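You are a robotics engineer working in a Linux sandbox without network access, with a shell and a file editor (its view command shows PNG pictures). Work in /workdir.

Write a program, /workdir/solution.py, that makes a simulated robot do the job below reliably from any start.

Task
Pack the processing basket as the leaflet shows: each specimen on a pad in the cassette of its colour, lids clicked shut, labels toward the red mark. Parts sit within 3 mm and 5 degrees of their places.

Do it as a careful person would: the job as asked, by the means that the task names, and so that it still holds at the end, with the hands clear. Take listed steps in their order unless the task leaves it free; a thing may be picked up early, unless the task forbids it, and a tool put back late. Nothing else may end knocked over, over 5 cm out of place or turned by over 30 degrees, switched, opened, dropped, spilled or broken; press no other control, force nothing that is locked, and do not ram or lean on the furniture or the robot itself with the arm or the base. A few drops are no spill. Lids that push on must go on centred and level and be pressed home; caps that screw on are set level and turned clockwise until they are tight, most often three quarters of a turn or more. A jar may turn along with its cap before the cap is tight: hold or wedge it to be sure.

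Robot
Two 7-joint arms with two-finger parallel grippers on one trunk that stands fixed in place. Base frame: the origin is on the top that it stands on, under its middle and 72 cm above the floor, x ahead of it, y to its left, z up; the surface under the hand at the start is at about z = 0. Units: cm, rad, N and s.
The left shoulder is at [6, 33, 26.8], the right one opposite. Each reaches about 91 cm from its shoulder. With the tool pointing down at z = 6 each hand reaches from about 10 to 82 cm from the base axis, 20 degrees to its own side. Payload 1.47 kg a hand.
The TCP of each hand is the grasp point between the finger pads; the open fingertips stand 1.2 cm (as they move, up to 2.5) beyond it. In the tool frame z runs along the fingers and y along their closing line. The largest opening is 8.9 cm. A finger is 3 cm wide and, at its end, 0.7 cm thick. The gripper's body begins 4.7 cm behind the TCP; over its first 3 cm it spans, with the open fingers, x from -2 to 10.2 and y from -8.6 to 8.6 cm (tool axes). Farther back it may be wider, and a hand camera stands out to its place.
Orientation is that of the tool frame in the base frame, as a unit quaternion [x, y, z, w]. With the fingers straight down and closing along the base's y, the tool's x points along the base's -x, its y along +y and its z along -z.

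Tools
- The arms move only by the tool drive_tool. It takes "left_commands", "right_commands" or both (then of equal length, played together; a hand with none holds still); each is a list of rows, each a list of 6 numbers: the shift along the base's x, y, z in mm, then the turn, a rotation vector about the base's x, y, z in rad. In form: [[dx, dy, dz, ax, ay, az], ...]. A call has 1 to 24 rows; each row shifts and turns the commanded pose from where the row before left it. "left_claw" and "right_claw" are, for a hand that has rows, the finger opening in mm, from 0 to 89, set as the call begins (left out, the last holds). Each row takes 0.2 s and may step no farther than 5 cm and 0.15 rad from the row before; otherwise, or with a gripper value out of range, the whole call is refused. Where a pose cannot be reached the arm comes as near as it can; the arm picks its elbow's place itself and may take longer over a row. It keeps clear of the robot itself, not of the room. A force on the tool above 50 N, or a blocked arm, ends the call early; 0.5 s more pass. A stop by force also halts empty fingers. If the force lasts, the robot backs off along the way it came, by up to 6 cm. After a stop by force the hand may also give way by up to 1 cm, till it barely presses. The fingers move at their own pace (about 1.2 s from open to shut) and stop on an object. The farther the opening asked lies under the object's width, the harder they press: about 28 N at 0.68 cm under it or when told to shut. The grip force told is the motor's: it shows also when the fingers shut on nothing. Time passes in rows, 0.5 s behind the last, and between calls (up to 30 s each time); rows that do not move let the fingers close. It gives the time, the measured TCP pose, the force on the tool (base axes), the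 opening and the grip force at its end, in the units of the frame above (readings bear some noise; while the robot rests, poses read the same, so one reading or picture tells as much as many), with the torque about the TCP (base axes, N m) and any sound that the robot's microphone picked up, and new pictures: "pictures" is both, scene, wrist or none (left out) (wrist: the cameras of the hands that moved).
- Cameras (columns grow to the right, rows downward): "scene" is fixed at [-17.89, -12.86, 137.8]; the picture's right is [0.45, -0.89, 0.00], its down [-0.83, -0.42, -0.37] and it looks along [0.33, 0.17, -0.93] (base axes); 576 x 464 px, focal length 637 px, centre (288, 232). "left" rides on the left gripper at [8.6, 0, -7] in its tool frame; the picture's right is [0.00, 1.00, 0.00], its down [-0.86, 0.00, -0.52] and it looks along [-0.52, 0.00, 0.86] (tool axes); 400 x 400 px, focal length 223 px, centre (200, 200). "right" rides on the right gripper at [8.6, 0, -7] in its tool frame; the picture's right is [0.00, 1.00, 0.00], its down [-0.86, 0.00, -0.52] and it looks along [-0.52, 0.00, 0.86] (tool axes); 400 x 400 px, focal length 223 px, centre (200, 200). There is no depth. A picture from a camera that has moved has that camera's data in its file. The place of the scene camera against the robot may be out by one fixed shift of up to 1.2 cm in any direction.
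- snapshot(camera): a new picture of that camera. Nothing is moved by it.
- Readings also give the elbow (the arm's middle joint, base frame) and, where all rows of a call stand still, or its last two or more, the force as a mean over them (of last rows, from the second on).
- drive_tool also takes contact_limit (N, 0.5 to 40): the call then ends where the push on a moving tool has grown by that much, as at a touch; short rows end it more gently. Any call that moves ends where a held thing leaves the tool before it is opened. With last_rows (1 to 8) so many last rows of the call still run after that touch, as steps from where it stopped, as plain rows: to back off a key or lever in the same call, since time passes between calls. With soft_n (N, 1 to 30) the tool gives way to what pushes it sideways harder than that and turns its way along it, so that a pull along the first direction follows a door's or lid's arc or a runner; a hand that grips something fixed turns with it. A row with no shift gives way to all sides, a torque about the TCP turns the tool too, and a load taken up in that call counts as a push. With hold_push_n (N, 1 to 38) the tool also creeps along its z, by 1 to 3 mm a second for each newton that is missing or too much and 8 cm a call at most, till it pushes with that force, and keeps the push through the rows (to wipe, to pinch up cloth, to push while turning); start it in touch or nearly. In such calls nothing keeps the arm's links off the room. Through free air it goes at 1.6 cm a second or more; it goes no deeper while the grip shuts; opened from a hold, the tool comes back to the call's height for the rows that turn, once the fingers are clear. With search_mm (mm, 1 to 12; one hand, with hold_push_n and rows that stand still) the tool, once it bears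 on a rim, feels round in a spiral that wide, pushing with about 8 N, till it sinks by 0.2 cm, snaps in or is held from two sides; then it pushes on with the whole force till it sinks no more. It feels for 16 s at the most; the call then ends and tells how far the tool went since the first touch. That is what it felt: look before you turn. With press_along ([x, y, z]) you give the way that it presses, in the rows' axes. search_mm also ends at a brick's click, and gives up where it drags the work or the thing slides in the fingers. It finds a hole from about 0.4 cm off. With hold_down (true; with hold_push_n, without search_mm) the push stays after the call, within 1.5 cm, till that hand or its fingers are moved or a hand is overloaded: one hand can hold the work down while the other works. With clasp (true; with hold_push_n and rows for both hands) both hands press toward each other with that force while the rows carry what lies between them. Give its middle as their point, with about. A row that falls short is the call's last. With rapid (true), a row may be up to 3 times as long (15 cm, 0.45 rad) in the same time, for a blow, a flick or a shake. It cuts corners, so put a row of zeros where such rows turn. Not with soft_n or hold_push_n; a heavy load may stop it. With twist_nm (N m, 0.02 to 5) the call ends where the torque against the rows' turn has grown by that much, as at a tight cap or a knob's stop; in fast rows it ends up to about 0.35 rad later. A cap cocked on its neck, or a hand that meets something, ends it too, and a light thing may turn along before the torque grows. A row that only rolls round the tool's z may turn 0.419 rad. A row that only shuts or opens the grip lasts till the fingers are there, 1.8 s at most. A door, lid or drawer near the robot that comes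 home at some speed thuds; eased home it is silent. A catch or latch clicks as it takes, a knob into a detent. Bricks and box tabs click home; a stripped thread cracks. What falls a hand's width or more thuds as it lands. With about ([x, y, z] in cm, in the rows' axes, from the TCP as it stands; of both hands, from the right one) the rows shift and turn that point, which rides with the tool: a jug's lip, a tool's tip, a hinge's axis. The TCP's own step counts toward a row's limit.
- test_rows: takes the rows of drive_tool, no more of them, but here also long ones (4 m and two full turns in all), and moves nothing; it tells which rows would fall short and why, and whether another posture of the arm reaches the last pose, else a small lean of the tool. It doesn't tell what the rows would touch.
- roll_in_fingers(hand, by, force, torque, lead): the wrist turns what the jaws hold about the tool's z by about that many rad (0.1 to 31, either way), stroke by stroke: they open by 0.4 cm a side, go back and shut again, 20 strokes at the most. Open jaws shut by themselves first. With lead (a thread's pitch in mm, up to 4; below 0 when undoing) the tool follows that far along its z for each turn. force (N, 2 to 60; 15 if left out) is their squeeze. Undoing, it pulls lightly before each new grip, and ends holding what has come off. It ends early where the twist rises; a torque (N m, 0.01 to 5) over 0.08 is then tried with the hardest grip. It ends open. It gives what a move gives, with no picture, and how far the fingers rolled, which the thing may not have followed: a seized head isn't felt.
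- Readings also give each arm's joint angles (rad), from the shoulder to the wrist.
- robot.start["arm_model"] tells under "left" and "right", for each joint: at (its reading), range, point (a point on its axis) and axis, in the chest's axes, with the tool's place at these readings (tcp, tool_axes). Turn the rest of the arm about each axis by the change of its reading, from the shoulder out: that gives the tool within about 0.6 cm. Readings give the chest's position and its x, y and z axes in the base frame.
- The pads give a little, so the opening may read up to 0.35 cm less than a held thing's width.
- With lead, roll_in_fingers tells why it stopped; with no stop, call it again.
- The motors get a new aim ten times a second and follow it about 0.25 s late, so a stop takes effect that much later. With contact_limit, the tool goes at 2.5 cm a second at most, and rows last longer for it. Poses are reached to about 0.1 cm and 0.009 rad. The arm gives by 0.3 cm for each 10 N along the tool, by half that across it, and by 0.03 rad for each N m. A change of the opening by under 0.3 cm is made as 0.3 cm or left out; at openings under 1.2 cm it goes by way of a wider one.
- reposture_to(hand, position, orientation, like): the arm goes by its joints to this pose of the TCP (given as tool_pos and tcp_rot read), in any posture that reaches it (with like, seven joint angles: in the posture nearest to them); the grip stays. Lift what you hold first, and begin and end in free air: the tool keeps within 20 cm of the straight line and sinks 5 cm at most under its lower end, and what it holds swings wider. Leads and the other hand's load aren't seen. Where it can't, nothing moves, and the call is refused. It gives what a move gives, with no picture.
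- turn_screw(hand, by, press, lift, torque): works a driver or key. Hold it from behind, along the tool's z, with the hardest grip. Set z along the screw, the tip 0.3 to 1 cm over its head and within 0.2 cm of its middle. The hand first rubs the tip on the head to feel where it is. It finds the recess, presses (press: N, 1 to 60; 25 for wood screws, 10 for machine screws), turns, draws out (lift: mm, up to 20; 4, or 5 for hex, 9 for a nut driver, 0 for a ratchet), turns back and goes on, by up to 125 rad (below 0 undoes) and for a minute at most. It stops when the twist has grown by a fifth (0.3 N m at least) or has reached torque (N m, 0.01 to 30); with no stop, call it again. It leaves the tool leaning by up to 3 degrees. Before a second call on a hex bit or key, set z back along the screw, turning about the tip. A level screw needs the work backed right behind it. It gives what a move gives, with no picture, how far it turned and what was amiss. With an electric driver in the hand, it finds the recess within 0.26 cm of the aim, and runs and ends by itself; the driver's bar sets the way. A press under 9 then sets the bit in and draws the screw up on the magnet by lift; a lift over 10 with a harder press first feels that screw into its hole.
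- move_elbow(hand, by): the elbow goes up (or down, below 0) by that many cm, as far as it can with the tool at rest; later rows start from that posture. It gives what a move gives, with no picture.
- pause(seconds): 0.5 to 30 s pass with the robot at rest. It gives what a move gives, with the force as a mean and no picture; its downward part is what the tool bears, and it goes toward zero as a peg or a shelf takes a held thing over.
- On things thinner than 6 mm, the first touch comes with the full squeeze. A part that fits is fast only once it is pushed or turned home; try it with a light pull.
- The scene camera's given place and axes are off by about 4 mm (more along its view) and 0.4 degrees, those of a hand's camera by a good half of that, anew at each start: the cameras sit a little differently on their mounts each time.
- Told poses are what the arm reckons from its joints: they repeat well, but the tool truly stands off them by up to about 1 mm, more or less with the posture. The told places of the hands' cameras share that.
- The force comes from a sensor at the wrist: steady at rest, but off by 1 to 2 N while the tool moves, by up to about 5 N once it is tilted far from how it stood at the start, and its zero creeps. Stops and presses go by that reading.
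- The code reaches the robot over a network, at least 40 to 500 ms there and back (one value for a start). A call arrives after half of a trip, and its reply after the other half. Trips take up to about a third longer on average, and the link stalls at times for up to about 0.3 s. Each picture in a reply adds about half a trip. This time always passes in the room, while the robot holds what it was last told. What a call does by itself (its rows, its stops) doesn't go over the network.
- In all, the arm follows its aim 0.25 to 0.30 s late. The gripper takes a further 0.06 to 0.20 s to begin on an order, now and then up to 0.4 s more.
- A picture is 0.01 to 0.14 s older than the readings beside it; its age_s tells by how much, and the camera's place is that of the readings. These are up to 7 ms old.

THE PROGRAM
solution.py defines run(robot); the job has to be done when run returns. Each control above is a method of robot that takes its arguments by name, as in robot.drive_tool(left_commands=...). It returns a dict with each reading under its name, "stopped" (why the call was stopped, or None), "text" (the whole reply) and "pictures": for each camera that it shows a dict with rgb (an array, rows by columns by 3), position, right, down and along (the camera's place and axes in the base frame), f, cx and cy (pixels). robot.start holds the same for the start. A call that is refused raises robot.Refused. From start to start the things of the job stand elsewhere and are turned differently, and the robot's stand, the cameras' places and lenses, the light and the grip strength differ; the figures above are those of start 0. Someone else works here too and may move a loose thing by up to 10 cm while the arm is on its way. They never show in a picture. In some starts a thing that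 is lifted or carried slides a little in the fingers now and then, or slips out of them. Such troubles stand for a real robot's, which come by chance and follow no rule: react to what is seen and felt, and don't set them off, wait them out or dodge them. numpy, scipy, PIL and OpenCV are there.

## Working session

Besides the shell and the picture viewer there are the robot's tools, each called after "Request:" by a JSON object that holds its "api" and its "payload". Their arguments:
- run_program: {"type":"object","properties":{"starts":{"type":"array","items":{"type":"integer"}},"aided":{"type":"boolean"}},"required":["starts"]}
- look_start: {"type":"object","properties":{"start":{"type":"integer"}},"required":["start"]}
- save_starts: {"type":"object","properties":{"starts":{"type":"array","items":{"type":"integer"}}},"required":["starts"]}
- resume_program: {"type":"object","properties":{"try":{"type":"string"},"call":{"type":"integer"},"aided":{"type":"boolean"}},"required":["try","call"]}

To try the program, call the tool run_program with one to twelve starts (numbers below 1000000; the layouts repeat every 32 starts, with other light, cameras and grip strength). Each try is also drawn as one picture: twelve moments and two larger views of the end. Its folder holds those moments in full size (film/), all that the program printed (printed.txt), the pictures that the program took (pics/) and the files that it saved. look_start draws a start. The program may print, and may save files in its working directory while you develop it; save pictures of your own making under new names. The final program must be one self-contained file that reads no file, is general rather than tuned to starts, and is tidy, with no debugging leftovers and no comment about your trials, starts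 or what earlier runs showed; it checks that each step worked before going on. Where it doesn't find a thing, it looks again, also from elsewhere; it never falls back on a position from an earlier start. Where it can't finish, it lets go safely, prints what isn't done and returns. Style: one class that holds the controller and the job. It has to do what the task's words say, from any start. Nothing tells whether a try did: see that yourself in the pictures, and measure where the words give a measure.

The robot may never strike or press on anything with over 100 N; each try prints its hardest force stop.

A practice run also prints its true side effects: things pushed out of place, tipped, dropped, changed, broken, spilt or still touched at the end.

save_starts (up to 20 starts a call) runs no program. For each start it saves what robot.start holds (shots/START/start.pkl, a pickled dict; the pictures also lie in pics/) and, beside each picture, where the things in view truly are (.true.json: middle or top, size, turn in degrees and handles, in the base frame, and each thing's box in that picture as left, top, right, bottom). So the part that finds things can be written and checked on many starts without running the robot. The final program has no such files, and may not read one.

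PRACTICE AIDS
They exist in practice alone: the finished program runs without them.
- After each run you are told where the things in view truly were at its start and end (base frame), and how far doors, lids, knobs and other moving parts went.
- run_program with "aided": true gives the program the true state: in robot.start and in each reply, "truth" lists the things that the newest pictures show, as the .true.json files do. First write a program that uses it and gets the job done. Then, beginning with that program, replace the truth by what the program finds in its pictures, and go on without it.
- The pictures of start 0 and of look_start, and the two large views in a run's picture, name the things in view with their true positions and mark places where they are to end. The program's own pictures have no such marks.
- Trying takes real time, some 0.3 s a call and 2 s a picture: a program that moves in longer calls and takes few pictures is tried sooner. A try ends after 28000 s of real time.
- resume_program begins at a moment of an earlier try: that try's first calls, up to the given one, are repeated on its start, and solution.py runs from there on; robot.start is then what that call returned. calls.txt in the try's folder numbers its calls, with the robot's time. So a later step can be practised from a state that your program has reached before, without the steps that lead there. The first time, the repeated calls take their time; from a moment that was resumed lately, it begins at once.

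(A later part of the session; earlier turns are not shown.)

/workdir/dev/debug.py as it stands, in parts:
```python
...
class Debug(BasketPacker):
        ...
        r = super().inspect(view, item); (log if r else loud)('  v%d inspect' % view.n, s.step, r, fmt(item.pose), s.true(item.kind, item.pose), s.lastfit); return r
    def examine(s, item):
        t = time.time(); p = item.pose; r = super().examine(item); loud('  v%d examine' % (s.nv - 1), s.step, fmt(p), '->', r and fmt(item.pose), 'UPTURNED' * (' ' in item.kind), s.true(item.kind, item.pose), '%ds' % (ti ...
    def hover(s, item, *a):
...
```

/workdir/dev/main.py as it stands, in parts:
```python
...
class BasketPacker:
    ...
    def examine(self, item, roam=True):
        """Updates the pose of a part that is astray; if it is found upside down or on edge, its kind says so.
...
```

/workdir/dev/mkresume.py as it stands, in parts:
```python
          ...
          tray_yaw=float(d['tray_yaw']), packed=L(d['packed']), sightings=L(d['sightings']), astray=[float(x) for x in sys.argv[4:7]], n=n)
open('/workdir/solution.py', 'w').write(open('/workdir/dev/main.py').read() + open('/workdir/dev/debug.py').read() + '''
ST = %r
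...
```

```bash
cd /workdir && cat > dev/p_dbg.py <<'EOF'
s = open('/workdir/dev/debug.py').read()
s = s.replace("def examine(s, item):", "def examine(s, item, **k):").replace("r = super().examine(item);", "r = super().examine(item, **k);")
open('/workdir/dev/debug.py','w').write(s)
EOF
python3 dev/p_dbg.py; grep -n "examine(" dev/main.py; sed -n 520,1040p dev/main.py
```

```text
913:    def examine(self, item, roam=True):
921:                        if self.examine(item, roam=False):
1122:            if item.astray and not self.examine(item):

    # ------------------------------------------------------------------ pictures

    def look(self, camera):
        """A white-balanced picture with maps of its dark marks and its colours."""
        picture = self.robot.snapshot(camera=camera)['pictures'][camera]
        rgb = picture['rgb'].astype('f4') + 1
        level = rgb.mean(2)
        rgb /= np.median((rgb / level[..., None])[(level > 45) & (level < 235)], 0)
        rgb = cv2.GaussianBlur(rgb, (0, 0), 0.5)
        grey = rgb.mean(2)
        band = cv2.GaussianBlur(grey, (0, 0), 3) - grey
        dark = band / np.sqrt(cv2.GaussianBlur(band ** 2, (0, 0), 5) + (2 + 0.03 * grey) ** 2)
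        pale = cv2.morphologyEx(np.log(rgb.min(2) + 10), cv2.MORPH_OPEN, np.ones((13, 13)))
        maps = {'grey': grey, 'dark': np.clip(dark, -1.5, 1.5), 'white': np.maximum(2.5 * (pale - np.median(pale)), 0)}
        hue, saturation, value = cv2.split(cv2.cvtColor(cv2.GaussianBlur(rgb, (0, 0), 0.6), cv2.COLOR_RGB2HSV))
        for name, (_, low, high, least, most) in COLOURS.items():
            vivid = np.clip(np.minimum(saturation - least, most - saturation) * 10 + 0.5, 0, 1)
            maps[name] = ((hue - low) % 360 < high - low) * (value > 22) * vivid
        axes = np.transpose([picture['right'], picture['down'], picture['along']])
        told = raised(frame(picture['position'], Rotation.from_matrix(axes).as_rotvec()), self.excess.get(camera, 0))
        lens = np.array([[picture['f'], 0, picture['cx'] - 0.5], [0, picture['f'], picture['cy'] - 0.5], [0, 0, 1]])
        view = Record(rgb=rgb, maps=maps, told=told, eye=told, lens=lens)
        if camera in HANDS:
            half, tip = self.width(camera) / 2, finger_tip(self.width(camera))
            fingers = mirrored((-1.5, 1.5, half - 0.1, half + 1.1, tip - 5, tip), (-2, 2, half + 0.4, 8, -6, tip - 3.2))
            view.eye, view.tool = told @ self.mount[camera], self.tool(camera)
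            view.gripper = np.array(fingers + [(-2, 6.8, -9, 9, -9, -6.6)])
        return view

    @staticmethod
    def project(view, points):
        seen = carry(inv(view.eye), points) @ view.lens.T
        return seen[..., :2] / np.maximum(seen[..., 2:], 1e-3)

    def sample(self, view, image, points):
        pixels = self.project(view, points).astype('f4').reshape(len(points), -1, 2)
        return cv2.remap(image, pixels, None, cv2.INTER_LINEAR).reshape(points.shape[:-1])

    def visible(self, view, points, parts):
        """Which points lie in the picture, hidden neither by the parts nor by the gripper."""
        pixels = self.project(view, points)
        seen = ((pixels > 3) & (pixels < np.array(view.rgb.shape[1::-1]) - 4)).all(1)
        for pose, boxes in [(p.pose, p.shape.solids) for p in parts] + [(view.tool, view.gripper)]:
            seen &= ~cuts(pose, boxes, points, view.eye[:3, 3])
        return seen

    @staticmethod
    def placed(parts, pose):
        return [Record(**{**vars(p), 'pose': pose @ p.pose}) for p in parts]

    @staticmethod
    def template(parts, cell):
        """The look of a stack of parts from above: weights on the picture's maps, each at its height."""
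        nx, ny = np.ceil((parts[0].shape.size[:2] / 2 + 0.9) / cell).astype(int)
        grid = np.dstack(np.meshgrid(np.arange(-nx, nx + 1) * cell, np.arange(-ny, ny + 1) * cell, 0))
        open_above, layers = np.ones(grid.shape[:2], bool), {}
        for p in reversed(parts):
            x, y, _ = np.moveaxis(carry(inv(p.pose), grid + [0, 0, p.pose[2, 3]]), 2, 0)
            length, breadth, height = p.shape.size
            ring = p.kind == 'specimen'
            outside = np.hypot(x, y) - length / 2 if ring else np.maximum(abs(x) - length / 2, abs(y) - breadth / 2)
            if len(p.shape.marks) and cell < 0.15:
                ink = sum(np.clip((hx - abs(x - mx)) / cell + 0.5, 0, 1)
                          * np.clip((hy - abs(y - my)) / cell + 0.5, 0, 1) for mx, my, _, hx, hy in p.shape.marks)
                plate = open_above & (outside < (0 if p.kind == 'lid' else -0.4))
                if (ink * plate).sum() > 1:
                    key = 'dark', round(p.pose[2, 3] + p.shape.marks[0, 2], 1)
                    layers[key] = layers.get(key, 0) + (ink - ink[plate].mean()) * plate
            around = (outside > 0.3) & (outside < 0.9)
            for colour, low, high in ((p.colour, -0.45, 0), ('tan', -9, -0.5)) if ring else ((p.colour, -9, 0),):
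                inside = open_above & (low < outside) & (outside < high)
                if colour and inside.sum() * cell ** 2 > 2:
                    key = colour, round(p.pose[2, 3] + 0.7 * height, 1)
                    layers[key] = layers.get(key, 0) + (inside / inside.sum() - around / around.sum()) * 4 / cell ** 2
            open_above &= outside > 0
        total = sum(weights[weights > 0].sum() for weights in layers.values())
        return [(name, z, (weights / total).astype('f4')) for (name, z), weights in layers.items()]

    def search(self, views, parts, guess, radius, spread, count=1):
        """The best (score, pose) matches within radius and spread (rad) of the guess, in its plane.
        A narrow search is always fine enough to show holes and slots."""
        base = parts[0].shape
        cell, step = np.array([base.cell, base.step]) / (2 if radius < 2 and base.cell > 0.15 else 1)
        layers, reach, gap = self.template(parts, cell), int(radius / cell), max(3, 0.8 * base.size[:2].min())
        ny, nx = np.array(layers[0][2].shape) // 2 + reach
        matches = []
        for turn in np.arange(-int(spread / step), int(spread / step) + 1) * step:
            pose, scores = guess @ upright(0, 0, 0, turn), 0
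            for name, z, weights in layers:
                plane = pose @ [[cell, 0, -nx * cell], [0, cell, -ny * cell], [0, 0, z], [0, 0, 1]]
                flat = sum(cv2.warpPerspective(view.maps[name], view.lens @ (inv(view.eye) @ plane)[:3],
                                               (2 * nx + 1, 2 * ny + 1), flags=cv2.INTER_LINEAR | cv2.WARP_INVERSE_MAP)
                           for view in views)
                scores = scores + cv2.matchTemplate(flat, weights, cv2.TM_CCORR) / len(views)
            for _ in range(count):
                _, score, _, (u, v) = cv2.minMaxLoc(scores)
                matches.append((score, pose @ upright((u - reach) * cell, (v - reach) * cell, 0)))
                cv2.circle(scores, (u, v), int(gap / cell), -9, -1)
        return distinct(matches, gap)[:count]

    @staticmethod
    def tint(colour, against=None):
        """Weights on red, green and blue that show a colour and ignore grey and the colour against which it lies."""
        def chroma(name):
            rgb = cv2.cvtColor(np.float32([[[COLOURS[name][0], 1, 1]]]), cv2.COLOR_HSV2RGB)[0, 0]
            return (rgb - rgb.mean()) / norm(rgb - rgb.mean())
        if colour == 'white':
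            return np.full(3, 1 / 3, 'f4')
        weights = chroma(colour)
        if against:
            weights = weights - max(0, weights @ chroma(against)) * chroma(against)
        return weights / (weights @ chroma(colour))

    def outline(self, view, p):
        """Points on a part's outline as the camera sees it, with the directions across and along it."""
        corners = carry(p.pose, p.shape.hull)
        ring = corners[cv2.convexHull(self.project(view, corners).astype('f4'), returnPoints=False)[:, 0]]
        points, along = [], []
        for a, b in zip(ring, np.roll(ring, -1, 0)):
            count = int(norm(b - a) / 0.42)
            points += [a + (b - a) * (k + 0.5) / count for k in range(count)]
            along += [(b - a) / norm(b - a)] * count
        points, along = np.reshape(points, (-1, 3)), np.reshape(along, (-1, 3))
        across = np.cross(along, points - view.eye[:3, 3])
        across *= (np.sign(((points - corners.mean(0)) * across).sum(1)) / norm(across, axis=1))[:, None]
        return points, across, 0.12 * along

    def probe(self, view, image, points, across, along, half, span):
        """Scans across marks of a given half width, or across outlines (half = 0).

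        Each row holds the expected point, the pixel where it was found, the picture's direction across it and a weight.
        """
        offsets = np.linspace(-span, span, 21)

        def profile(shift):
            lines = points[:, None] + across[:, None] * (offsets + shift)[:, None]
            return self.sample(view, image, lines[:, :, None] + along[:, None, None] * [[-1], [0], [1]]).mean(2)

        if half:
            light = profile(half + 0.07) + profile(-half - 0.07)
            contrast = (light - profile(half - 0.07) - profile(0.07 - half)) / (light.mean(1, keepdims=True) + 10)
        else:
            inner = profile(-0.06)
            contrast = (inner - profile(0.06)) / (abs(np.percentile(inner, 75)) + 15)
        peak = contrast.argmax(1).clip(1, len(offsets) - 2)
        before, top, after = (contrast[np.arange(len(points)), peak + k] for k in (-1, 0, 1))
        nudge = np.clip((after - before) / (4 * top - 2 * before - 2 * after + 1e-6), -1, 1)
        found = points + across * (offsets[peak] + nudge * span / 10)[:, None]
        pixels = self.project(view, found)
        tangent = self.project(view, found + 0.1 * along) - pixels
        weight = (top >= np.maximum(before, after)) * (top > 0.05) * np.clip(top / max(np.median(top), 0.1), 0, 1)
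        return np.c_[points, pixels, tangent[:, ::-1] * [1, -1] / norm(tangent, axis=1)[:, None], weight]

    def measure(self, view, parts, span, around, against):
        """Probes the outline of a single coloured part, or else the parts' visible marks."""
        rows = [np.zeros((0, 8))]
        for p in parts:
            marks = p.shape.marks
            if parts[0].colour:
                points, across, along = self.outline(view, p)
                seen = self.visible(view, points + 0.05 * across, around)
                if seen.any():
                    rows.append(self.probe(view, view.rgb @ self.tint(p.colour, against), points[seen], across[seen],
                                           along[seen], 0, span))
            elif len(marks):
                points = carry(p.pose, marks[:, :3])
                for axis in (0, 1):
                    half, across = marks[0, 3 + axis], p.pose[None, :3, axis]
                    along = p.pose[None, :3, 1 - axis] * marks[0, 4 - axis] / 2
                    seen = np.all([self.visible(view, points + side * across * (half + 0.08), parts + around)
                                   for side in (1, -1)], 0)
                    if seen.any():
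                        rows.append(self.probe(view, view.maps['grey'], points[seen], across, along, half,
                                               min(span, 2.5 * half)))
        return np.vstack(rows)

    def fit(self, views, parts, pose, slack, around=(), against=None):
        """Refines a pose by robust least squares; slack is how far it may shift and turn in its own axes.

        The result has the pose, and the count and share of the probes that agree with it.
        """
        rough = parts[0].kind == 'specimen'
        noise, slack = parts[0].shape.noise, np.r_[slack, 0.03 if rough else 1e-5]
        slack[3:] *= (0.2, 0.2, 0.01, 1) if rough else 1
        start, change = pose, np.zeros(7)
        for span in (0.5, 0.35, 0.2, 0.2) if parts[0].colour else (0.28, 0.2):
            found = [self.measure(view, self.placed(parts, pose), span, list(around), against) for view in views]
            local = [carry(inv(pose), rows[:, :3]) for rows in found]
            weight = np.concatenate([rows[:, 7] for rows in found])

            def errors(x):
                moved = start @ frame(x[:3], x[3:6]) @ np.diag([1 + x[6], 1 + x[6], 1, 1])
                return np.concatenate([((self.project(view, carry(moved, points)) - rows[:, 3:5]) * rows[:, 5:7]).sum(1)
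                                       for view, points, rows in zip(views, local, found)])

            for width in np.maximum((12 * span, 5 * span, 0), 2 * noise):
                error = errors(change)
                slopes = np.array([errors(change + step) - error for step in 1e-4 * np.eye(7)]) / 1e-4
                trust = weight / (1 + (error / width) ** 2) / (3 * noise ** 2)
                change = change - np.linalg.solve(slopes * trust @ slopes.T + np.diag(slack ** -2.0),
                                                  slopes * trust @ error + change / slack ** 2)
            pose = start @ frame(change[:3], change[3:6])
        agree = (weight > 0) & (abs(errors(change)) < 2.5 * noise)
        return Record(pose=pose, count=agree.sum(), probes=len(agree), share=agree.sum() / max(len(agree), 12))

    def lock(self, views, parts, pose, slack, around=(), against=None):
        """A fit that has not slipped by a row of holes or slots: it moves on while a neighbouring one is better."""
        best = self.fit(views, parts, pose, slack, around, against)
        pitch = 0.4 if parts[0].kind in ('cassette', 'lid') else 0.95
        for _ in range(4 if parts[0].colour is None and best.share > 0.4 else 0):
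            fits = [self.fit(views, parts, best.pose @ upright(x * pitch, y * pitch, 0), slack, around)
                    for x, y in ((1, 0), (-1, 0), (0, 1), (0, -1))]
            rival = max(fits, key=lambda fit: 3 * fit.count - 2 * fit.probes)
            if 3 * (rival.count - best.count) <= 2 * (rival.probes - best.probes):
                break
            best = rival
        return best

    # ------------------------------------------------------------------ finding things

    def looks_right(self, view, item, pose):
        """Tells apart the things whose marks or outlines are alike."""
        def mean(image, points):
            return self.sample(view, image, carry(pose, points)).mean()

        if item.kind == 'specimen':
            rim, (low, high) = item.shape.hull[1::2], COLOURS[item.colour][1:3]
            ink = np.float32([[[mean(channel, rim) for channel in cv2.split(view.rgb)]]])
            return low < cv2.cvtColor(ink, cv2.COLOR_RGB2HSV)[0, 0, 0] < high \
                and mean(view.maps['tan'], rim * (0.5, 0.5, 1)) > 0.4
        if item.kind == 'standing specimen':
            top = carry(pose, [(0, 0, 2.7)])
            return pose[2, 3] < 1.2 and self.visible(view, top, self.placed(self.packed, self.basket))[0]
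        if item.kind == 'lid':
            return sum(mean(view.maps[colour], item.shape.marks[:, :3]) for colour in COLOURS.keys() - {'tan'}) < 0.5
        if item.kind in PLATES:
            handle = mean(view.maps['grey'], [(x, y, 2.6) for x in (-1.2, 0, 1.2) for y in (-0.2, 0.2)])
            plate = mean(view.maps['grey'], [(x, y, 0.3) for x in (-4.2, -3.2, 3.2, 4.2) for y in (-1.4, 1.4)])
            return (handle < 0.6 * plate) == (item.kind == 'cover')
< truncated lines 244-274 >
...    tray = {'basket': -5, 'cassette': 24, 'tier': 24, 'cover': 24}.get(kind, -34)
        for x, y in sorted(product((9, -5), (24, -5, -34, -55)), key=lambda spot: abs(spot[1] - tray)):
            spot = self.bench @ upright(x, y, 0)
            hand = min(HANDS, key=lambda hand: self.polar(hand, spot)[0])
            distance, bearing = self.polar(hand, spot)
            if distance < 45:
                yield hand, self.outward(hand, max(distance + 8, 22), bearing, 28)
            else:
                yield hand, self.outward(hand, min(distance - 4, 64), bearing, 24) @ upright(0, 0, 0, 2.8)

    def survey(self, kind, colour):
        """Yields loose parts of one kind: first those seen before, then what shows from one station after another."""
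        def known():
            while match := next((p for p in self.sightings if (p.kind, p.colour) == (kind, colour)), None):
                self.sightings = [p for p in self.sightings if p is not match]
                yield match

        yield from known()
        for model, (hand, station) in product([part(kind, colour)] + guises(kind, colour), self.stations(kind)):
            self.make_way(hand)
            if self.overhang(station) < 3 and self.travel(hand, station):
                view = self.look(hand)
                poses = self.detect(view, model, carry(view.tool, (-4, 0, 0))[:2], 30)
                self.sightings += [part(kind, colour, pose, model.kind != kind) for pose in poses
                                   if ((inv(self.bench) @ pose)[:2, 3] < (32, 52)).all()]
                yield from known()

    def lock_cassette(self, views, item, poses, slack, around):
        """The fit on which a cassette's slots and outline agree best and that runs through no wall:
        the slots alone look the same turned round."""
        alone, fits = [part(item.kind, item.colour)], []
        outlines = [self.fit(views, alone, pose, slack, around) for pose in poses]
        poses = poses + [fit.pose for fit in outlines]
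        for guess in (best_of((fit.count, fit.pose) for fit in outlines),
                      best_of(self.search(views, alone, pose, 0.8, 0.11)[0] for pose in poses)):
            slotted = self.lock(views, traced(item), guess, slack, around)
            for pose in (slotted.pose, slotted.pose @ upright(0, 2 * CAVITY_Y, 0, np.pi)):
                rim = self.fit(views, alone, pose, FIXED, around)
                ends = carry(pose, [[(0, -3.3, 0.8)], [(0, 3.3, 0.8)]])
                walled = any(cuts(p.pose, p.shape.solids, *ends)[0] for p in around)
                fits.append(Record(pose=pose, count=0 if walled else slotted.count + rim.count,
                                   share=min(slotted.share, 2 * rim.share)))
        return max(fits, key=lambda fit: fit.count)

    def confirm(self, views, item, pose, slack=LOOSE):
        """The fit of a loose part near a pose, or None if the views do not bear it out."""
        around = self.placed(self.packed, self.basket)
        poses = [pose, pose @ upright(0, 0, 0, np.pi)][:1 + ('cassette' in item.kind)]
        if item.kind == 'cassette':
            fit = self.lock_cassette(views, item, poses, slack, around)
        else:
            fits = [self.lock(views, traced(item), guess, slack, around) for guess in poses]
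            fit = max(fits, key=lambda fit: fit.count)
        lowest = 1.4 if self.in_basket(fit.pose) else -0.4
        sound = fit.share > (0.88 if item.kind in PLATES else 0.75) and fit.count > 18 and lowest < fit.pose[2, 3] < 9
        return fit if sound and self.looks_right(views[0], item, fit.pose) else None

    def recognise(self, views, item):
        """The fit of a part that still lies about as it was last seen, or None."""
        _, pose = self.search(views, [part(item.kind, item.colour)], item.pose, 2, 0.15)[0]
        return self.confirm(views, item, pose) if apart(pose, item.pose) < 1.8 else None

    def inspect(self, view, item):
        """Updates a loose part's pose from a close view: as it was last seen, or else lying flat nearby."""
        fit = self.recognise([view], item)
        if not fit:
            poses = sorted(self.detect(view, item, item.pose[:2, 3], 13), key=lambda pose: apart(pose, item.pose))
            fit = next(filter(None, (self.confirm([view], item, pose) for pose in poses)), None)
        if fit:
            item.pose = self.resting(item, fit.pose)
            self.sightings = [p for p in self.sightings if p.kind != item.kind or apart(p.pose, item.pose) > 2]
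        return bool(fit)

    def seek(self, views, item):
        """The fit of a part at any height and slant near its pose, or None; like parts lying as before don't count."""
        packed = self.placed(self.packed, self.basket)
        others = [p.pose for p in packed + self.sightings
                  if (p.kind, p.colour) == (item.kind, item.colour) and apart(p.pose, item.pose) < 17
                  and (fit := self.recognise(views, p)) and abs((fit.pose - p.pose)[2, 3]) < 0.3]
        alone, half = [part(item.kind, item.colour)], item.shape.size[:2].min() / 2
        highest = 9 if apart(item.pose, self.basket) < 20 else 4

        def is_new(pose):
            return all(apart(pose, other) > 3 for other in others) \
                and all(apart(pose, p.pose) > 1 or (pose - p.pose)[2, 3] > 0.3 for p in packed if p.kind == item.kind)

        for slant, ways in ((0, 1), (0.27, 6), (0.55, 12), (0.85, 16)):
            planes = [frame((*item.pose[:2, 3], z), slant * np.array([np.cos(a), np.sin(a), 0]))
                      @ upright(0, 0, 0, self.tray_yaw)
                      for z in np.arange(0.2 + half * np.sin(slant), highest, 0.8)
                      for a in np.arange(ways) * 2 * np.pi / ways]
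            matches = [match for plane in planes for match in self.search(views, alone, plane, 10, np.pi / 2, 3)
                       if match[0] > 0.25 and is_new(match[1])]
            fits = [fit for _, pose in sorted(matches, key=lambda match: -match[0])[:8]
                    if (fit := self.confirm(views, item, pose, ASKEW)) and is_new(fit.pose)]
            if fits:
                return max(fits, key=lambda fit: fit.count / (15 + apart(fit.pose, item.pose)))
        return None

    def neighbours(self, views, item):
        """The loose parts that lie within a finger's room of this one, the nearest first."""
        found = []
        for kind, colour in dict.fromkeys(step[:2] for step in LEAFLET[len(self.packed) - 1:]):
            model, half = part(kind, colour), SHAPES[kind].size[:2] / 2
            for pose in self.detect(views[0], model, item.pose[:2, 3], half.max() + 7):
                if (fit := self.confirm(views, model, pose)) and apart(fit.pose, item.pose) > 2:
                    gap = norm(np.maximum(abs(inv(fit.pose) @ item.pose)[:2, 3] - half, 0))
                    if gap < item.shape.size[:2].max() / 2 + 2:
                        found.append((gap, part(kind, colour, fit.pose, stuck=True)))
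        return [p for _, p in sorted(found, key=lambda entry: entry[0])]

    def view_pairs(self, item, z, back):
        """Yields a hand with two views of the place of a part, then likewise from the other side."""
        ways = [(hand, upright(*item.pose[:2, 3], z, yaw_of(self.aim[hand]) + turn) @ DOWN @ upright(-back, 0, 0))
                for hand in HANDS for turn in np.arange(8) * np.pi / 4]
        ways = sorted(((self.strain(*way) + 2 * (way[0] in self.parked), *way) for way in ways), key=lambda way: way[0])
        behind = next(way for way in ways if abs(wrap(yaw_of(way[2]) - yaw_of(ways[0][2]))) > 2)
        for strain, hand, pose in (ways[0], behind):
            self.make_way(hand)
            stops = (pose @ upright(0, side, 0) for side in (4, -4, 0, 8, -8) if strain < np.inf)
            if views := list(islice((self.look(hand) for stop in stops if self.travel(hand, stop)), 2)):
                yield hand, views

    def examine(self, item, roam=True):
        """Updates the pose of a part that is astray; if it is found upside down or on edge, its kind says so.
        What shows only near the pictures' edge is examined anew from above its own place."""
        for z, back in ((16, 2), (TRAVEL_Z, 6)):
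            for guise, pairs in zip(guises(item.kind, item.colour, item.pose), tee(self.view_pairs(item, z, back))):
                for item.hand, views in pairs:
                    if (fit := self.seek(views, guise)) and roam and apart(fit.pose, guise.pose) > 7:
                        item.pose = fit.pose
                        if self.examine(item, roam=False):
                            return True
                        item.pose = guise.pose
                    elif fit:
                        item.kind, item.colour, item.shape = guise.kind, guise.colour, guise.shape
                        item.pose = self.resting(item, fit.pose)
                        item.around = [] if self.in_basket(item.pose) else self.neighbours(views, item)
                        return True
        return False

    def track_basket(self, view, around=(), wide=True, heights=(0,)):
        """Updates the basket's pose from a view; False if it does not show."""
        for radius, spread in ((1.5, 0.08), (13, np.pi / 2))[:1 + wide]:
            pose = best_of(self.search([view], self.packed, at_height(levelled(self.basket), z), radius, spread)[0]
                           for z in heights)
            fit = self.lock([view], self.packed, pose, LEVEL, around)
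            if fit.share > 0.7 and fit.count > 15:
                self.basket = fit.pose
                return True
        return False

    def find_bench(self):
        """Lays a frame between the tray of the pads and that of the cassettes, with y toward the latter.
        A tray that the scene camera does not show is looked for in front of its arm."""
        view = self.look('scene')

        def middle(hand, kind, colours):
            spots = [pose[:2, 3] for colour in colours
                     for pose in self.detect(view, part(kind, colour), (45, 0), 60)[:4 // len(colours)]]
            return np.median(spots or [self.outward(hand, 18, 0, 0)[:2, 3]], 0)

        right, left = middle('right', 'pad', ['teal']), middle('left', 'cassette', ['yellow', 'blue', 'orange'])
        self.bench = upright(*(left + right) / 2, 0, np.arctan2(right[0] - left[0], left[1] - right[1]))
        self.tray_yaw = yaw_of(self.bench) - np.pi / 2

    def find_basket(self):
        for seen in self.survey('basket', None):
            self.basket = seen.pose
            if all(self.calibrate(hand) for hand in HANDS[::-1]):
                return
            self.basket, self.mount = None, {hand: np.eye(4) for hand in HANDS}
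        raise Setback('the basket was not found')

    def calibrate(self, hand):
        """Circles over the basket to learn how the camera sits on the hand, and on which side the red mark is."""
        self.make_way(hand)
        self.set_opening(hand, 8.9)
        for attempt in range(5):
            views, poses = [], []
            distance, bearing = self.polar(hand, self.basket)
            for twist in np.radians((-135, -45, 45, 135)):
                if self.travel(hand, self.outward(hand, distance, bearing, TRAVEL_Z) @ upright(0, 0, 0, -twist)):
                    view = self.look(hand)
                    if not self.track_basket(view, heights=np.linspace(-1.5, 1.5, 11)):
                        break
                    views.append(view)
                    poses.append(self.fit([view], self.packed, self.basket, LOOSE).pose)
                    if apart(poses[0], poses[-1]) > 2.5:
                        break
            if len(views) > 2 and self.solve_mount(hand, views, poses) and self.read_mark(views) \
                    and (self.gauge(hand, views[0]) or attempt > 1):
                return True
        return False

    def solve_mount(self, hand, views, poses):
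        corners = [(x, y, 1.8) for x in (-6, 6) for y in (-3, 3)]

        def errors(x):
            true = carry(upright(x[6], x[7], 0, x[8]), corners)
            seen = [carry(view.told @ frame(x[:3], x[3:6]) @ inv(view.eye) @ pose, corners)
                    for view, pose in zip(views, poses)]
            return np.r_[np.ravel(seen - true) / 0.06, x[:3] / (0.2, 0.2, 0.45), x[3:6] / 0.004]

        solution = least_squares(errors, np.r_[np.zeros(6), self.basket[:2, 3], yaw_of(self.basket)])
        if np.sqrt(np.mean(solution.fun ** 2)) > 1.5:
            return False
        x = solution.x
        self.mount[hand], self.basket = frame(x[:3], x[3:6]), upright(x[6], x[7], 0, x[8])
        for view in views:
            view.eye = view.told @ self.mount[hand]
        return True

    def read_mark(self, views):
        """Turns the basket's frame so that the red mark lies at -y."""
        strip = [(x, -y, 0.7) for x in np.linspace(-1.8, 1.8, 9) for y in (4.3, 4.5, 4.7)]
        turned = self.basket @ upright(0, 0, 0, np.pi)
        here, there = (max(self.sample(view, view.maps['red'], carry(pose, strip)).mean() for view in views)
                       for pose in (self.basket, turned))
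        if there > here:
            self.basket = turned
        return max(here, there) > 2 * min(here, there) + 0.1

    def gauge(self, hand, view):
        """Touches the basket's floor to learn the hand's true height; its camera stays where the view shows it.
        False if the floor is not felt where it should be."""
        touched = self.touch(hand, carry(self.basket, (5.5, 0, 1.8)))
        excess = 1.8 + finger_tip(0) - self.tool(hand)[2, 3]
        if felt := touched and abs(excess) < 0.6:
            self.excess[hand] += excess
            self.aim[hand], self.mount[hand] = self.tool(hand), inv(raised(view.told, excess)) @ view.eye
        self.rise(hand)
        self.set_opening(hand, 8.9)
        return felt

    # ------------------------------------------------------------------ picking

    def headroom(self, item, pose, width):
        """How far back along its axis the tool must stay for its fingers to clear the table and what lies around."""
        half = (width + GRIPS[item.kind].room) / 2
        section = [(y, 0) for y in np.arange(width / 2 + 0.1, half + 0.6, 0.25)] + [(half + y, z) for y, z in FLANK]
        points = carry(pose, [(x, side * y, finger_tip(width) - z)
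                              for x in np.linspace(-1.5, 1.5, 11) for side in (1, -1) for y, z in section])
        lifts = [0, (points[:, 2].min() - min(item.pose[2, 3], 0.4)) / pose[2, 2]]
        for p in item.around + self.placed(self.packed if apart(pose, self.basket) < 20 else [], self.basket):
            enter, leave = pierce(p.pose, p.shape.solids, points, -pose[:3, 2])
            lifts += list(leave[enter < leave] + 0.05)
        return max(lifts)

    def grasps(self, item):
        """Ways to hold a part: the tool's pose in its frame, the width held, where the fingers go, and a cost.
```

```bash
cd /workdir && sed -n 1040,1560p dev/main.py
```

```text
        """Ways to hold a part: the tool's pose in its frame, the width held, where the fingers go, and a cost.
        Only the proper ones, upright and in the middle, are good to pack with."""
        grip = GRIPS[item.kind]
        for crosswise, flip, side, lean in product((0, 1), (1, -1), (0, 1, -1), LEANS):
            width, length = (grip.length, grip.width) if crosswise else (grip.width, grip.length)
            if width > 8.5:
                continue
            tips = 0.15 if crosswise and item.kind == 'cassette' else grip.tips
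            middle = upright(0, 0, tips, grip.across + (crosswise + flip - 1) * np.pi / 2) @ DOWN
            pose = (middle @ frame((flip * side * min(1.7, length / 2 - 1), 0, 0), (0, lean, 0))
                    @ upright(np.clip(5 * lean, -1.5, 1.5), 0, -finger_tip(width)))
            lift = self.headroom(item, item.pose @ pose, width)
            pose = pose @ upright(0, 0, -lift)
            edge = np.linspace(-length / 2, length / 2, 41) * (item.kind != 'specimen')
            x, _, z = carry(inv(pose) @ middle, [(x, 0, tips - item.shape.size[2]) for x in edge]).T
            bite = finger_tip(width) - z[abs(x) < 1.5].min(initial=9)
            if bite > 0.15:
                makeshift = 1.5 * crosswise + abs(side) + 3 * abs(lean)
                yield Record(pose=pose, width=width, spot=(crosswise, side), proper=not makeshift,
                             cost=makeshift + 3 * bool(makeshift) + min(lift / bite, 1 / bite))

    @staticmethod
    def alike(item, pose):
        """The poses in which a part looks and fits as in this one."""
        return [pose @ upright(0, 0, 0, turn) for turn in np.arange(0, 6, item.shape.period)]

    def hover(self, item, target, failed):
        """Brings over the part the hand that can most easily take it, shunning the spots where it failed."""
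        def way(hand, grasp):
            low = item.pose @ grasp.pose
            alone = self.strain(hand, low)
            places = self.alike(item, self.basket @ target) if grasp.proper and alone < np.inf else []
            cost, later = min([(alone + 3 + 3 * grasp.proper, [])] + [(self.strain(hand, low, pose @ grasp.pose),
                              [pose @ grasp.pose]) for pose in places], key=lambda option: option[0])
            shunned = sum(3 * (spot == grasp.spot) + (spot[0] == grasp.spot[0]) for spot in failed)
            return cost + grasp.cost + shunned + 0.3 * (hand in self.parked), hand, grasp, later

        grasps = list(self.grasps(item))
        for choice, limit in (([grasp for grasp in grasps if grasp.proper], 7), (grasps, 40)):
            ways = sorted((way(hand, grasp) for hand in HANDS for grasp in choice), key=lambda way: way[0])
            for cost, item.hand, item.grasp, later in ways[:8]:
                low = item.pose @ item.grasp.pose
                if cost < limit:
                    if item.kind in UPTURNED.values():
                        self.find_spots(self.other(item.hand), item)
                    if item.stuck or not (later and self.lies_flat(item)):
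                        self.find_spots(item.hand, item)
                    self.make_way(item.hand)
                    self.rise(item.hand)
                    self.set_opening(item.hand, item.grasp.width + GRIPS[item.kind].room)
                    if self.travel(item.hand, self.above(low, 7), [low], later):
                        return True
        return False

    @staticmethod
    def resting(item, pose):
        """Snaps a measured pose to the surface that the part lies on."""
        rest = min(GRIPS[item.kind].rests, key=lambda z: abs(z - pose[2, 3]))
        if tilt_of(pose) > (0.2 if item.kind == 'specimen' else 0.07):
            return pose
        return upright(*pose[:2, 3], rest if abs(rest - pose[2, 3]) < 0.25 else pose[2, 3], yaw_of(pose))

    @staticmethod
    def lies_flat(item):
        return tilt_of(item.pose) < 0.07 and item.pose[2, 3] < 1.5 and item.kind != 'standing specimen'

    def sight(self, item):
        """A view from above that bears out the part, or None; for a mere likeness the hand goes closer."""
        for step in (6, 0):
            view = self.look(item.hand)
            if item.astray or self.inspect(view, item):
                return view
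            if not (step and self.detect(view, item, item.pose[:2, 3], 3)):
                break
            self.feel(item.hand, self.aim[item.hand] @ upright(0, 0, step), 0.5, 8)
        return None

    def pick(self, item, target):
        """Looks until the part is found lying still, then takes it, unless it has fallen into its place.
        False if it is not there or cannot be taken."""
        failed = []
        for _ in range(7):
            if item.astray and not self.examine(item):
                item.lost = True
                return False
            if item.astray and not item.stuck and self.is_lodged(item, target):
                return True
            if not self.hover(item, target, failed):
                break
            before, high = item.pose, self.sight(item)
            if not high:
                item.astray = True
            elif apart(before, item.pose) < 2 and norm(turn_of(inv(before) @ item.pose)) < 0.3 \
                    and self.crowding(item.hand, item.pose @ item.grasp.pose) < np.inf:
                if self.close_on(item, high, 0.1 * bool(failed)):
                    return True
                failed.append(item.grasp.spot)
        return False

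    def close_on(self, item, high, sink):
        """Comes down on a part, looking again from close by, then grips it (deeper by sink) and lifts it a little."""
        hand, grasp, grip = item.hand, item.grasp, GRIPS[item.kind]
        ready = grasp.pose @ upright(0, 0, grip.tips - item.shape.size[2] - 1.3)
        if self.feel(hand, item.pose @ ready, 0.5, 8):
            return False
        fit = self.fit([high, self.look(hand)], traced(item), item.pose, LOOSE, self.placed(self.packed, self.basket))
        if fit.share > 0.7:
            item.pose = self.resting(item, fit.pose)
        elif not item.astray:
            return False
        low = item.pose @ grasp.pose @ upright(0, 0, sink)
        self.feel(hand, item.pose @ ready, 0.5, 8)
        touched = self.feel(hand, low, 0.15)
        if not touched and norm(miss := (low - self.tool(hand))[:3, 3]) > 0.1:
            touched = self.feel(hand, frame(miss) @ low)
        if self.tool(hand)[2, 3] < low[2, 3] + 0.3 + 2 * sink:
            for _ in range(2):
                if touched:  # the fingertips swing forward as they close
                    self.move(hand, self.aim[hand] @ upright(0, 0, -0.12 - 0.4 * abs(low[2, 1])))
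                self.set_opening(hand, grasp.width - grip.squeeze)
                if not (touched := self.state['stopped']):
                    break
            if not touched and abs(self.width(hand) - grasp.width) < 0.25:
                if item.kind == 'pad' and item.pose[2, 3] == grip.rests[-1] and not item.astray:
                    self.tray_yaw += wrap(yaw_of(item.pose) - self.tray_yaw, np.pi)
                item.origin, item.pose = item.pose, inv(self.tool(hand)) @ item.pose
                item.pose[1, 3] = 0
                self.held, self.clicked, item.stuck = item, False, False
                if not self.feel(hand, self.aim[hand] @ upright(0, 0, -2.5), 0.5, 8):
                    return True
                self.held, item.pose, item.astray = None, item.origin, True
            self.set_opening(hand, grasp.width + grip.room)
        return False

    def check_hold(self, hand):
        item = self.held
        if item and item.hand == hand and self.width(hand) < item.grasp.width - GRIPS[item.kind].squeeze + 0.12:
            self.held, item.pose, item.astray = None, self.tool(hand) @ item.pose, True
            self.drive(hand, self.between(self.aim[hand], raised(self.aim[hand], 1), 0.2))
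            raise Setback(f'the {item.kind} left the fingers')

    def let_go(self):
        item, self.held = self.held, None
        item.pose = self.tool(item.hand) @ item.pose
        item.astray = not self.lies_flat(item)
        self.set_opening(item.hand, item.grasp.width + 0.7)
        self.move(item.hand, self.aim[item.hand] @ upright(0, 0, -2), step=0.7)

    def find_spots(self, hand, item):
        """Looks round for poses on the bench with only plain surface under and around the part, toward the basket."""
        if hand in item.spots:
            return
        self.make_way(hand)
        half, spots = item.shape.size[:2] / 2 + 2, []
        ground = carry(self.bench, np.dstack(np.meshgrid(*(np.arange(*ends, 1 / 3) for ends in BENCH), 0.2)))
        square = np.dstack(np.meshgrid(*[np.arange(-42, 43) / 3] * 2, 0))
        plain, toward = np.zeros(ground.shape[:2], 'u1'), self.polar(hand, item.pose)[1]
        for bearing in sorted((-0.8, -0.3, 0.3, 0.8), key=lambda bearing: abs(bearing - toward)):
            station = self.outward(hand, 42, bearing, 24)
            if len(distinct(spots, 3)) > 3 or self.overhang(station) or not self.travel(hand, station):
                continue
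            self.set_opening(hand, 8.9)
            view = self.look(hand)
            smooth = cv2.GaussianBlur(np.log(view.rgb + 10), (0, 0), 1)
            busy = cv2.morphologyEx(smooth, cv2.MORPH_GRADIENT, np.ones((3, 3))).max(2)
            seen = self.visible(view, ground.reshape(-1, 3), []).reshape(plain.shape)
            seen = cv2.erode(seen.astype('u1'), np.ones((7, 7))) > 0
            plain[seen] = self.sample(view, busy, ground)[seen] < 0.1
            for yaw in self.tray_yaw + np.arange(4) * np.pi / 4:
                patch = (abs(carry(upright(0, 0, 0, yaw_of(self.bench) - yaw), square)[..., :2]) < half).all(2)
                free = cv2.erode(plain, patch.astype('u1'), borderValue=0)[::4, ::4]
                poses = [upright(x, y, 0, yaw) for x, y, _ in ground[::4, ::4][free > 0]]
                spots += [(-apart(pose, item.pose) - 1.3 * apart(pose, self.basket), pose) for pose in poses
                          if 22 < self.polar(hand, pose)[0] < 56 and apart(pose, self.basket) > 17]
        item.spots[hand] = [pose for _, pose in distinct(spots, 3)[:8]]

    def set_aside(self):
        """Puts the held part down where it can be taken anew: on a clear spot, back where it lay, or right below."""
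        item, hand = self.held, self.held.hand
        lows = [min((spot @ upright(0, 0, 0, turn) @ inv(item.pose) for turn in (0, np.pi)),
                    key=lambda pose: self.strain(hand, pose)) for spot in item.spots.get(hand, ())]
        lows = [low for low in lows if self.strain(hand, low) < 10] + [item.origin @ inv(item.pose)]
        while self.held:
            with suppress(Setback):
                low = lows.pop(0) if (chosen := bool(lows)) else at_height(self.aim[hand], 3)
                if not chosen or self.travel(hand, self.above(low), [low]):
                    if not self.feel(hand, raised(low, 1.5), 0.5, 8):
                        self.feel(hand, raised(low, -1), 0.15)
                    self.let_go()

    def make_room(self, item, target):
        """Draws a part that lies in the basket away from its walls; elsewhere puts aside one of the loose parts
        that hem it in. False if there is none to be taken."""
        if self.in_basket(item.pose):
            x, _, z = carry(inv(self.basket), item.pose[:3, 3])
            self.slide(item, upright(*carry(self.basket, (np.clip(x, -5.3, 5.3), 0, z)), yaw_of(item.pose)))
            return True
        for other in item.around:
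            if self.pick(other, target):
                self.set_aside()
                self.sightings.append(part(other.kind, other.colour, other.pose, other.astray))
                return True
        return False

    @contextmanager
    def reaching(self, hand, options, path):
        """Keeps the hand at the end of the easiest option's path, three poses, and then takes it back.
        The last joint needs a quarter turn to spare, or the elbow would swing out on the way."""
        for option in sorted(options, key=lambda option: self.strain(hand, path(option)[0])):
            start, near, end = path(option)
            if all(joints[6] > -1.3 for _, joints in self.plans(hand, [start])[:1]) \
                    and self.travel(hand, start) and self.reachable(hand, [near, end]):
                with ExitStack() as way_back:
                    way_back.callback(self.move, hand, start)
                    self.move(hand, near)
                    way_back.callback(self.move, hand, near)
                    if not self.feel(hand, end, 0.5, 8):
                        yield option
                        return
        raise Setback('the hands cannot meet')

    def turn_over(self, kind, colour):
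        """Rights the held part: the hands turn toward each other, and the other one takes it by its free sides."""
        item, grip = self.held, GRIPS[kind]
        meeting = min((upright(38, y, 21) for y in (-5, -10, 0, 5, 10, 15)),
                      key=lambda pose: self.overhang(pose, ((0, 45, 0), (0, -45, 0))))
        giver, taker = item.hand, self.other(item.hand)
        side, width = 1 if taker == 'left' else -1, grip.width + grip.length - item.grasp.width

        def path(hold, *stages):
            return [meeting @ frame((0, side * y, 0), (side * quarters * np.pi / 2, 0, 0)) @ hold
                    for y, quarters in stages]

        self.set_opening(taker, width + 1.2)
        turns = [upright(0, 0, 0, k * np.pi / 2) for k in range(4)]
        holds = [upright(0, 0, finger_tip(width) - 0.1, grip.across + (k + item.grasp.spot[0]) * np.pi / 2) @ DOWN
                 for k in (1, -1)]
        with self.reaching(giver, turns, lambda turn: path(turn @ inv(item.pose), (-25, 0), (-8, 1), (0, 1))) as turn:
            righted = turn @ upright(0, 0, SHAPES[kind].size[2]) @ DOWN
            with self.reaching(taker, holds, lambda hold: path(righted @ hold, (25, 2), (8, 1), (0, 1))) as hold:
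                self.set_opening(taker, width - grip.squeeze)
                if abs(self.width(taker) - width) > 0.25:
                    self.set_opening(taker, width + 1.2)
                    raise Setback(f'the {kind} could not be passed on')
                self.let_go()
                item.kind, item.colour, item.shape = kind, colour, SHAPES[kind]
                self.held, item.hand, item.pose, item.grasp = item, taker, inv(hold), Record(width=width, proper=False)
        self.make_way(taker)

    # ------------------------------------------------------------------ placing

    def measure_hold(self, view, against=None):
        """Updates how the part sits in the fingers; returns it as it stands in the room."""
        item = self.held
        alone, expected = [part(item.kind, item.colour)], view.tool @ item.pose
        axis = int(GRIPS[item.kind].across == 0)
        slack = np.array([0.5, 0.5, 0.1 if item.kind in INLAYS else 0.3, 0.005, 0.005, 0.005])
        slack[axis], slack[3 + axis] = 0.04, 0.06
        best = self.fit([view], traced(item), expected, slack, against=against)
        if best.share < 0.85 or len(item.shape.marks):
            guesses = [raised(expected, -drop) @ frame(turn=pitch * np.eye(3)[axis])
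                       for drop in (0, 0.35, 0.7) for pitch in (0, 0.06, -0.06, 0.13, -0.13)]
            pose = best_of(self.search([view], alone, guess, 1.5, 0)[0] for guess in guesses)
            best = max(best, self.fit([view], traced(item), pose, slack, against=against), key=lambda fit: fit.count)
        if best.share < 0.5:
            raise Setback(f'the {item.kind} is not seen in the fingers')
        item.pose = inv(view.tool) @ best.pose
        slip = item.pose @ item.grasp.pose
        if tilt_of(slip) > 0.16 or norm(slip[:2, 3]) > 1:
            raise Setback(f'the {item.kind} has slid too far in the fingers')
        return part(item.kind, item.colour, best.pose)

    def release_pose(self, item, target):
        """The tool pose at which the held part is let go: seated, or with the fingertips on its cassette's rim."""
        pose = target @ inv(item.pose)
        if item.kind in INLAYS:
            rim = self.basket[2, 3] + self.cassette_at(inv(self.basket) @ target).pose[2, 3] + 1.7
            pose = at_height(pose, rim + finger_tip(self.width(item.hand)))
        return raised(pose, 0.1) if item.kind == 'lid' else pose

    def cassette_at(self, target):
        """The uppermost cassette on the target's side of the basket."""
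        return [p for p in self.packed if p.kind == 'cassette' and p.pose[0, 3] * target[0, 3] > 0][-1]

    def backdrop(self, item, target):
        """The colour against which a part shows in its place."""
        return self.cassette_at(target).colour if item.kind == 'pad' else 'teal' if item.kind == 'specimen' else None

    def viewpoints(self, item, low):
        """Poses near the place of release from which the camera sees past the held part."""
        top = at_height(low, max(self.above(low)[2, 3], low[2, 3] + 5.5))
        if item.kind in PLATES:
            return sorted((top @ upright(-3, y, 0) for y in (12, -12)), key=lambda pose: self.strain(item.hand, pose))
        return [top @ upright(-back, 0, 0) for back in (5, 2.5, 0)]

    def approach(self, item, target):
        """Carries the part to a viewpoint at the basket and looks until the basket is found standing still."""
        hand = item.hand
        for _ in range(5):
            before = self.basket
            goals = sorted(self.alike(item, target), key=lambda goal: self.strain(hand, before @ goal @ inv(item.pose)))
            for goal in goals:
                low = self.release_pose(item, before @ goal)
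                if any(self.travel(hand, pose, [at_height(low, pose[2, 3]), low]) for pose in self.viewpoints(item, low)):
                    break
            else:
                raise Setback(f'the place of the {item.kind} is out of reach')
            view = self.look(hand)
            held = self.measure_hold(view)
            if not self.track_basket(view, [held]):
                self.seek_basket(hand)
            elif apart(before, self.basket) < 0.5 and abs(wrap(yaw_of(before) - yaw_of(self.basket))) < 0.06:
                return goal
        raise Setback('the basket was not found standing still')

    def seek_basket(self, hand):
        """Looks for the basket from higher up and from the sides."""
        for x, y in ((-4, 0), (-4, 12), (-4, -12), (8, 0), (-14, 0)):
            if self.travel(hand, at_height(self.centred(hand, self.basket), 20) @ upright(x, y, 0)):
                view = self.look(hand)
                if self.track_basket(view, self.placed([self.held], view.tool) if self.held else []):
                    return
        raise Setback('the basket is lost from sight')

    def settle(self, hand, goal):
        """Moves to a pose and takes out what the arm then misses of it."""
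        self.move(hand, goal)
        for _ in range(2):
            miss = (goal - self.tool(hand))[:3, 3] * (1, 1, 0)
            if norm(miss) > 0.05:
                self.move(hand, frame(miss) @ self.aim[hand])

    def lower(self, item, goal):
        """Sets the held part down, feeling round if it catches on an edge; False if it does not get there."""
        hand, grip = item.hand, GRIPS[item.kind]
        low = self.release_pose(item, self.basket @ goal)
        self.move(hand, at_height(low, self.aim[hand][2, 3]))
        if self.feel(hand, raised(low, grip.entry), 0.5, 8):
            return False
        view = self.look(hand)
        held = self.measure_hold(view, self.backdrop(item, goal))
        fit = self.fit([view], self.packed, self.basket, LEVEL, [held])
        if fit.probes > 30 and fit.share < 0.4:
            return False
        low = self.release_pose(item, self.basket @ goal)
        self.settle(hand, raised(low, grip.entry - 0.3))
        for x, y in NUDGES:
            if x or y:
                self.settle(hand, at_height(low @ upright(x, y, 0), self.aim[hand][2, 3] + 0.3))
            self.feel(hand, at_height(self.aim[hand], low[2, 3] - 0.5))
            gap = self.tool(hand)[2, 3] - low[2, 3]
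            if gap < grip.play:
                if item.kind not in INLAYS and gap > 0.2:
                    self.drive(hand, [self.aim[hand]] * int(6 + 5 * gap), hold_push_n=10)
                return gap > -0.4
        return False

    def place(self, item, target):
        """Brings the held part to its place and lets go."""
        for _ in range(2):
            goal = self.approach(item, target)
            if self.lower(item, goal):
                self.let_go()
                item.pose = self.basket @ goal
                return
        raise Setback(f'the {item.kind} did not go into its place')

    def offset(self, item, target):
        """The pose of a loose part relative to its place."""
        offset = inv(self.basket @ target) @ item.pose
        turn = yaw_of(offset)
        return offset @ upright(0, 0, 0, wrap(turn, item.shape.period) * (item.kind != 'specimen') - turn)

    def is_lodged(self, item, target):
        """Whether a loose part lies so near its place that it can be slid or pressed home."""
        if item.kind in TUMBLED.values():
            return False
        offset = self.offset(item, target)
        if item.kind in INLAYS:
            return norm(offset[:2, 3]) < 1.6 and offset[2, 3] < 1 and abs(yaw_of(offset)) < 0.3
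        return norm(offset[:2, 3]) < 0.33 and offset[2, 3] < GRIPS[item.kind].play and abs(yaw_of(offset)) < 0.07

    def view_seat(self, item):
        """Updates the pose of a part that should lie in its place; False if it does not show there.
        A plate hides the basket, so it is viewed from where the basket was."""
        hand, goal = item.hand, inv(self.basket) @ item.pose
        plate, inlay = item.kind in PLATES, item.kind in INLAYS
        self.rise(hand, 3.5)
        viewpoint = at_height(self.viewpoints(item, self.centred(hand, item.pose))[0], self.aim[hand][2, 3] + 3 * plate)
        if self.reachable(hand, [viewpoint]):
            self.move(hand, viewpoint)
        view = self.look(hand)
        if not plate:
            self.track_basket(view, [item], wide=False)
        slack = (0.3, 0.3, 0.05, 0.01, 0.01, 0.05) if inlay else (0.3, 0.3, 0.2, 0.03, 0.03, 0.05)
        locate = self.fit if plate else self.lock
        fit = locate([view], traced(item), self.basket @ goal, slack, self.placed(self.packed, self.basket),
                     self.backdrop(item, goal))
        if fit.share > 0.6:
            item.pose = fit.pose
        return fit.share > 0.6

    def touch(self, hand, spot):
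        """Sets the shut fingertips on a spot in the basket."""
        self.make_way(hand)
        self.rise(hand)
        self.set_opening(hand, 0)
        face = upright(*spot, yaw_of(self.basket))
        lows = [raised(face, finger_tip(0)) @ upright(0, 0, 0, turn) @ DOWN for turn in (np.pi / 2, -np.pi / 2)]
        for low in sorted(lows, key=lambda pose: norm(turn_of(inv(self.aim[hand]) @ pose))):
            if self.travel(hand, self.above(low, 3), [low]):
                if self.feel(hand, raised(low, 0.7), 0.5, 8) or self.feel(hand, raised(low, -1), 0.06):
                    return True
        return False

    def press(self, item, *forces):
        """Presses a part home with one force after another; True once it has clicked."""
        for force in forces if self.touch(item.hand, carry(item.pose, (0, 0, GRIPS[item.kind].press))) else ():
            if not self.clicked:
                self.drive(item.hand, [self.aim[item.hand]] * 6, hold_push_n=force)
        return self.clicked

    def slide(self, item, goal):
        """Draws a part in the basket to a level pose under a light push.
        One that leans on a wall is drawn by its upper edge, or its lower edge would bind."""
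        spot = carry(item.pose, (0, 0, GRIPS[item.kind].press))
        if (goal - item.pose)[:2, 3] @ item.pose[:2, 2] > 0.12 * apart(goal, item.pose):
            axes = (inv(self.basket) @ item.pose)[:2, :3]
            reach = abs(axes[:, :2]) @ item.shape.size[:2] / 2 - (0, 1.2)  # the fingertips are wide along y
            spot += self.basket[:3, :3] @ (*(-reach * axes[:, 2] / abs(axes[:, 2]).max()), 0.7)
        if self.touch(item.hand, spot):
            start = self.aim[item.hand]
            end = at_height(goal @ inv(levelled(item.pose)) @ start, start[2, 3])
            self.drive(item.hand, [start] * 3 + self.between(start, end, 0.12) + [end] * 3, hold_push_n=4)
            item.pose = goal

    def seat(self, item, target):
        """Makes sure that the part sits in its place, sliding or pressing it home if need be."""
        for limit in (0.16, 0.2, 0.24, 0.28):
            if not any(locate(item) and self.is_lodged(item, target) for locate in (self.view_seat, self.examine)):
                break
            place, offset = self.basket @ target, self.offset(item, target)
            item.pose = place @ offset
            home = abs(offset[2, 3]) / 0.35 + tilt_of(offset) / 0.09 < 1.3
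            if item.kind == 'lid':
                home = home and self.press(item, 14, 26, 38)
            elif item.kind in INLAYS:
                home = home and norm(offset[:2, 3]) < (limit if item.kind == 'specimen' else 0.28)
                if not home:
                    self.slide(item, place)
            elif not home:
                self.press(item, 14)
                item.pose = place
            if home:
                return self.packed.append(part(item.kind, item.colour, target @ at_height(levelled(offset), 0)))
        item.stuck = True
        raise Setback(f'the {item.kind} does not sit in its place')

    def note(self, *_):
        pass

    def install(self, kind, colour, target):
        """Fetches a part and puts it at the target, a pose in the basket's frame.
        A part that was put down or dropped on the way is the first to be tried again."""
        problem = Setback(f'no {kind} was found that could be taken')
        for item in islice(self.survey(kind, colour), 12):
            try:
                if self.pick(item, target):
                    if item.kind == 'standing specimen':  # put down aslant, it will fall flat
                        item.pose = item.pose @ frame(turn=(0, 0.5, 0))
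                    elif item.kind != kind:
                        self.turn_over(kind, colour)
                    elif self.held and item.grasp.proper:
                        self.place(item, target)
                    if not self.held:
                        return self.seat(item, target)
                elif item.lost or not self.make_room(item, target):
                    continue
            except Setback as setback:
                problem, item.astray, item.stuck = setback, True, item.stuck or bool(self.held)
                self.note(setback)
            if self.held:
                self.set_aside()
            self.sightings.insert(0, part(kind, colour, item.pose, item.astray or item.kind != kind, item.stuck))
        raise problem

    # ------------------------------------------------------------------ the job

    def target(self, kind, x, z):
        """A place of the leaflet in the basket's frame, allowing for how the parts under it have come to sit."""
        place = upright(x, 0, z)
        if kind == 'cassette':
            return at_height([p for p in self.packed if p.kind in ('basket', 'tier')][-1].pose @ place, z)
        if kind not in PLATES:
            place = self.cassette_at(place).pose @ upright(0, CAVITY_Y, z)
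        if kind == 'specimen':
            place[:2, 3] = (place[:2, 3] + (x, CAVITY_Y)) / 2
        return place

    def run(self):
        try:
            self.find_bench()
            self.find_basket()
            for kind, colour, x, z in LEAFLET:
                self.install(kind, colour, self.target(kind, x, z))
            print('The basket is packed.')
        except Setback as setback:
            left = [f'{colour} {kind}' if colour else kind for kind, colour, *_ in LEAFLET[len(self.packed) - 1:]]
            print(f'Stopped, as {setback}. Not packed:', ', '.join(left))
        self.withdraw()

    def withdraw(self):
        """Takes both hands out of the way."""
        for hand in sorted(HANDS, key=lambda hand: hand in self.parked):
            with suppress(Setback):
                self.park(hand)


def run(robot):
    BasketPacker(robot).run()
```

```bash
cd /workdir && cp dev/main.py dev/main_v16.py && cat dev/main.py dev/debug.py > solution.py && python3 -c "import solution" && python3 dev/lint.py
```

```text
never called __init__
unknown attrs set()
unused top []
long lines [] lines 1559
```

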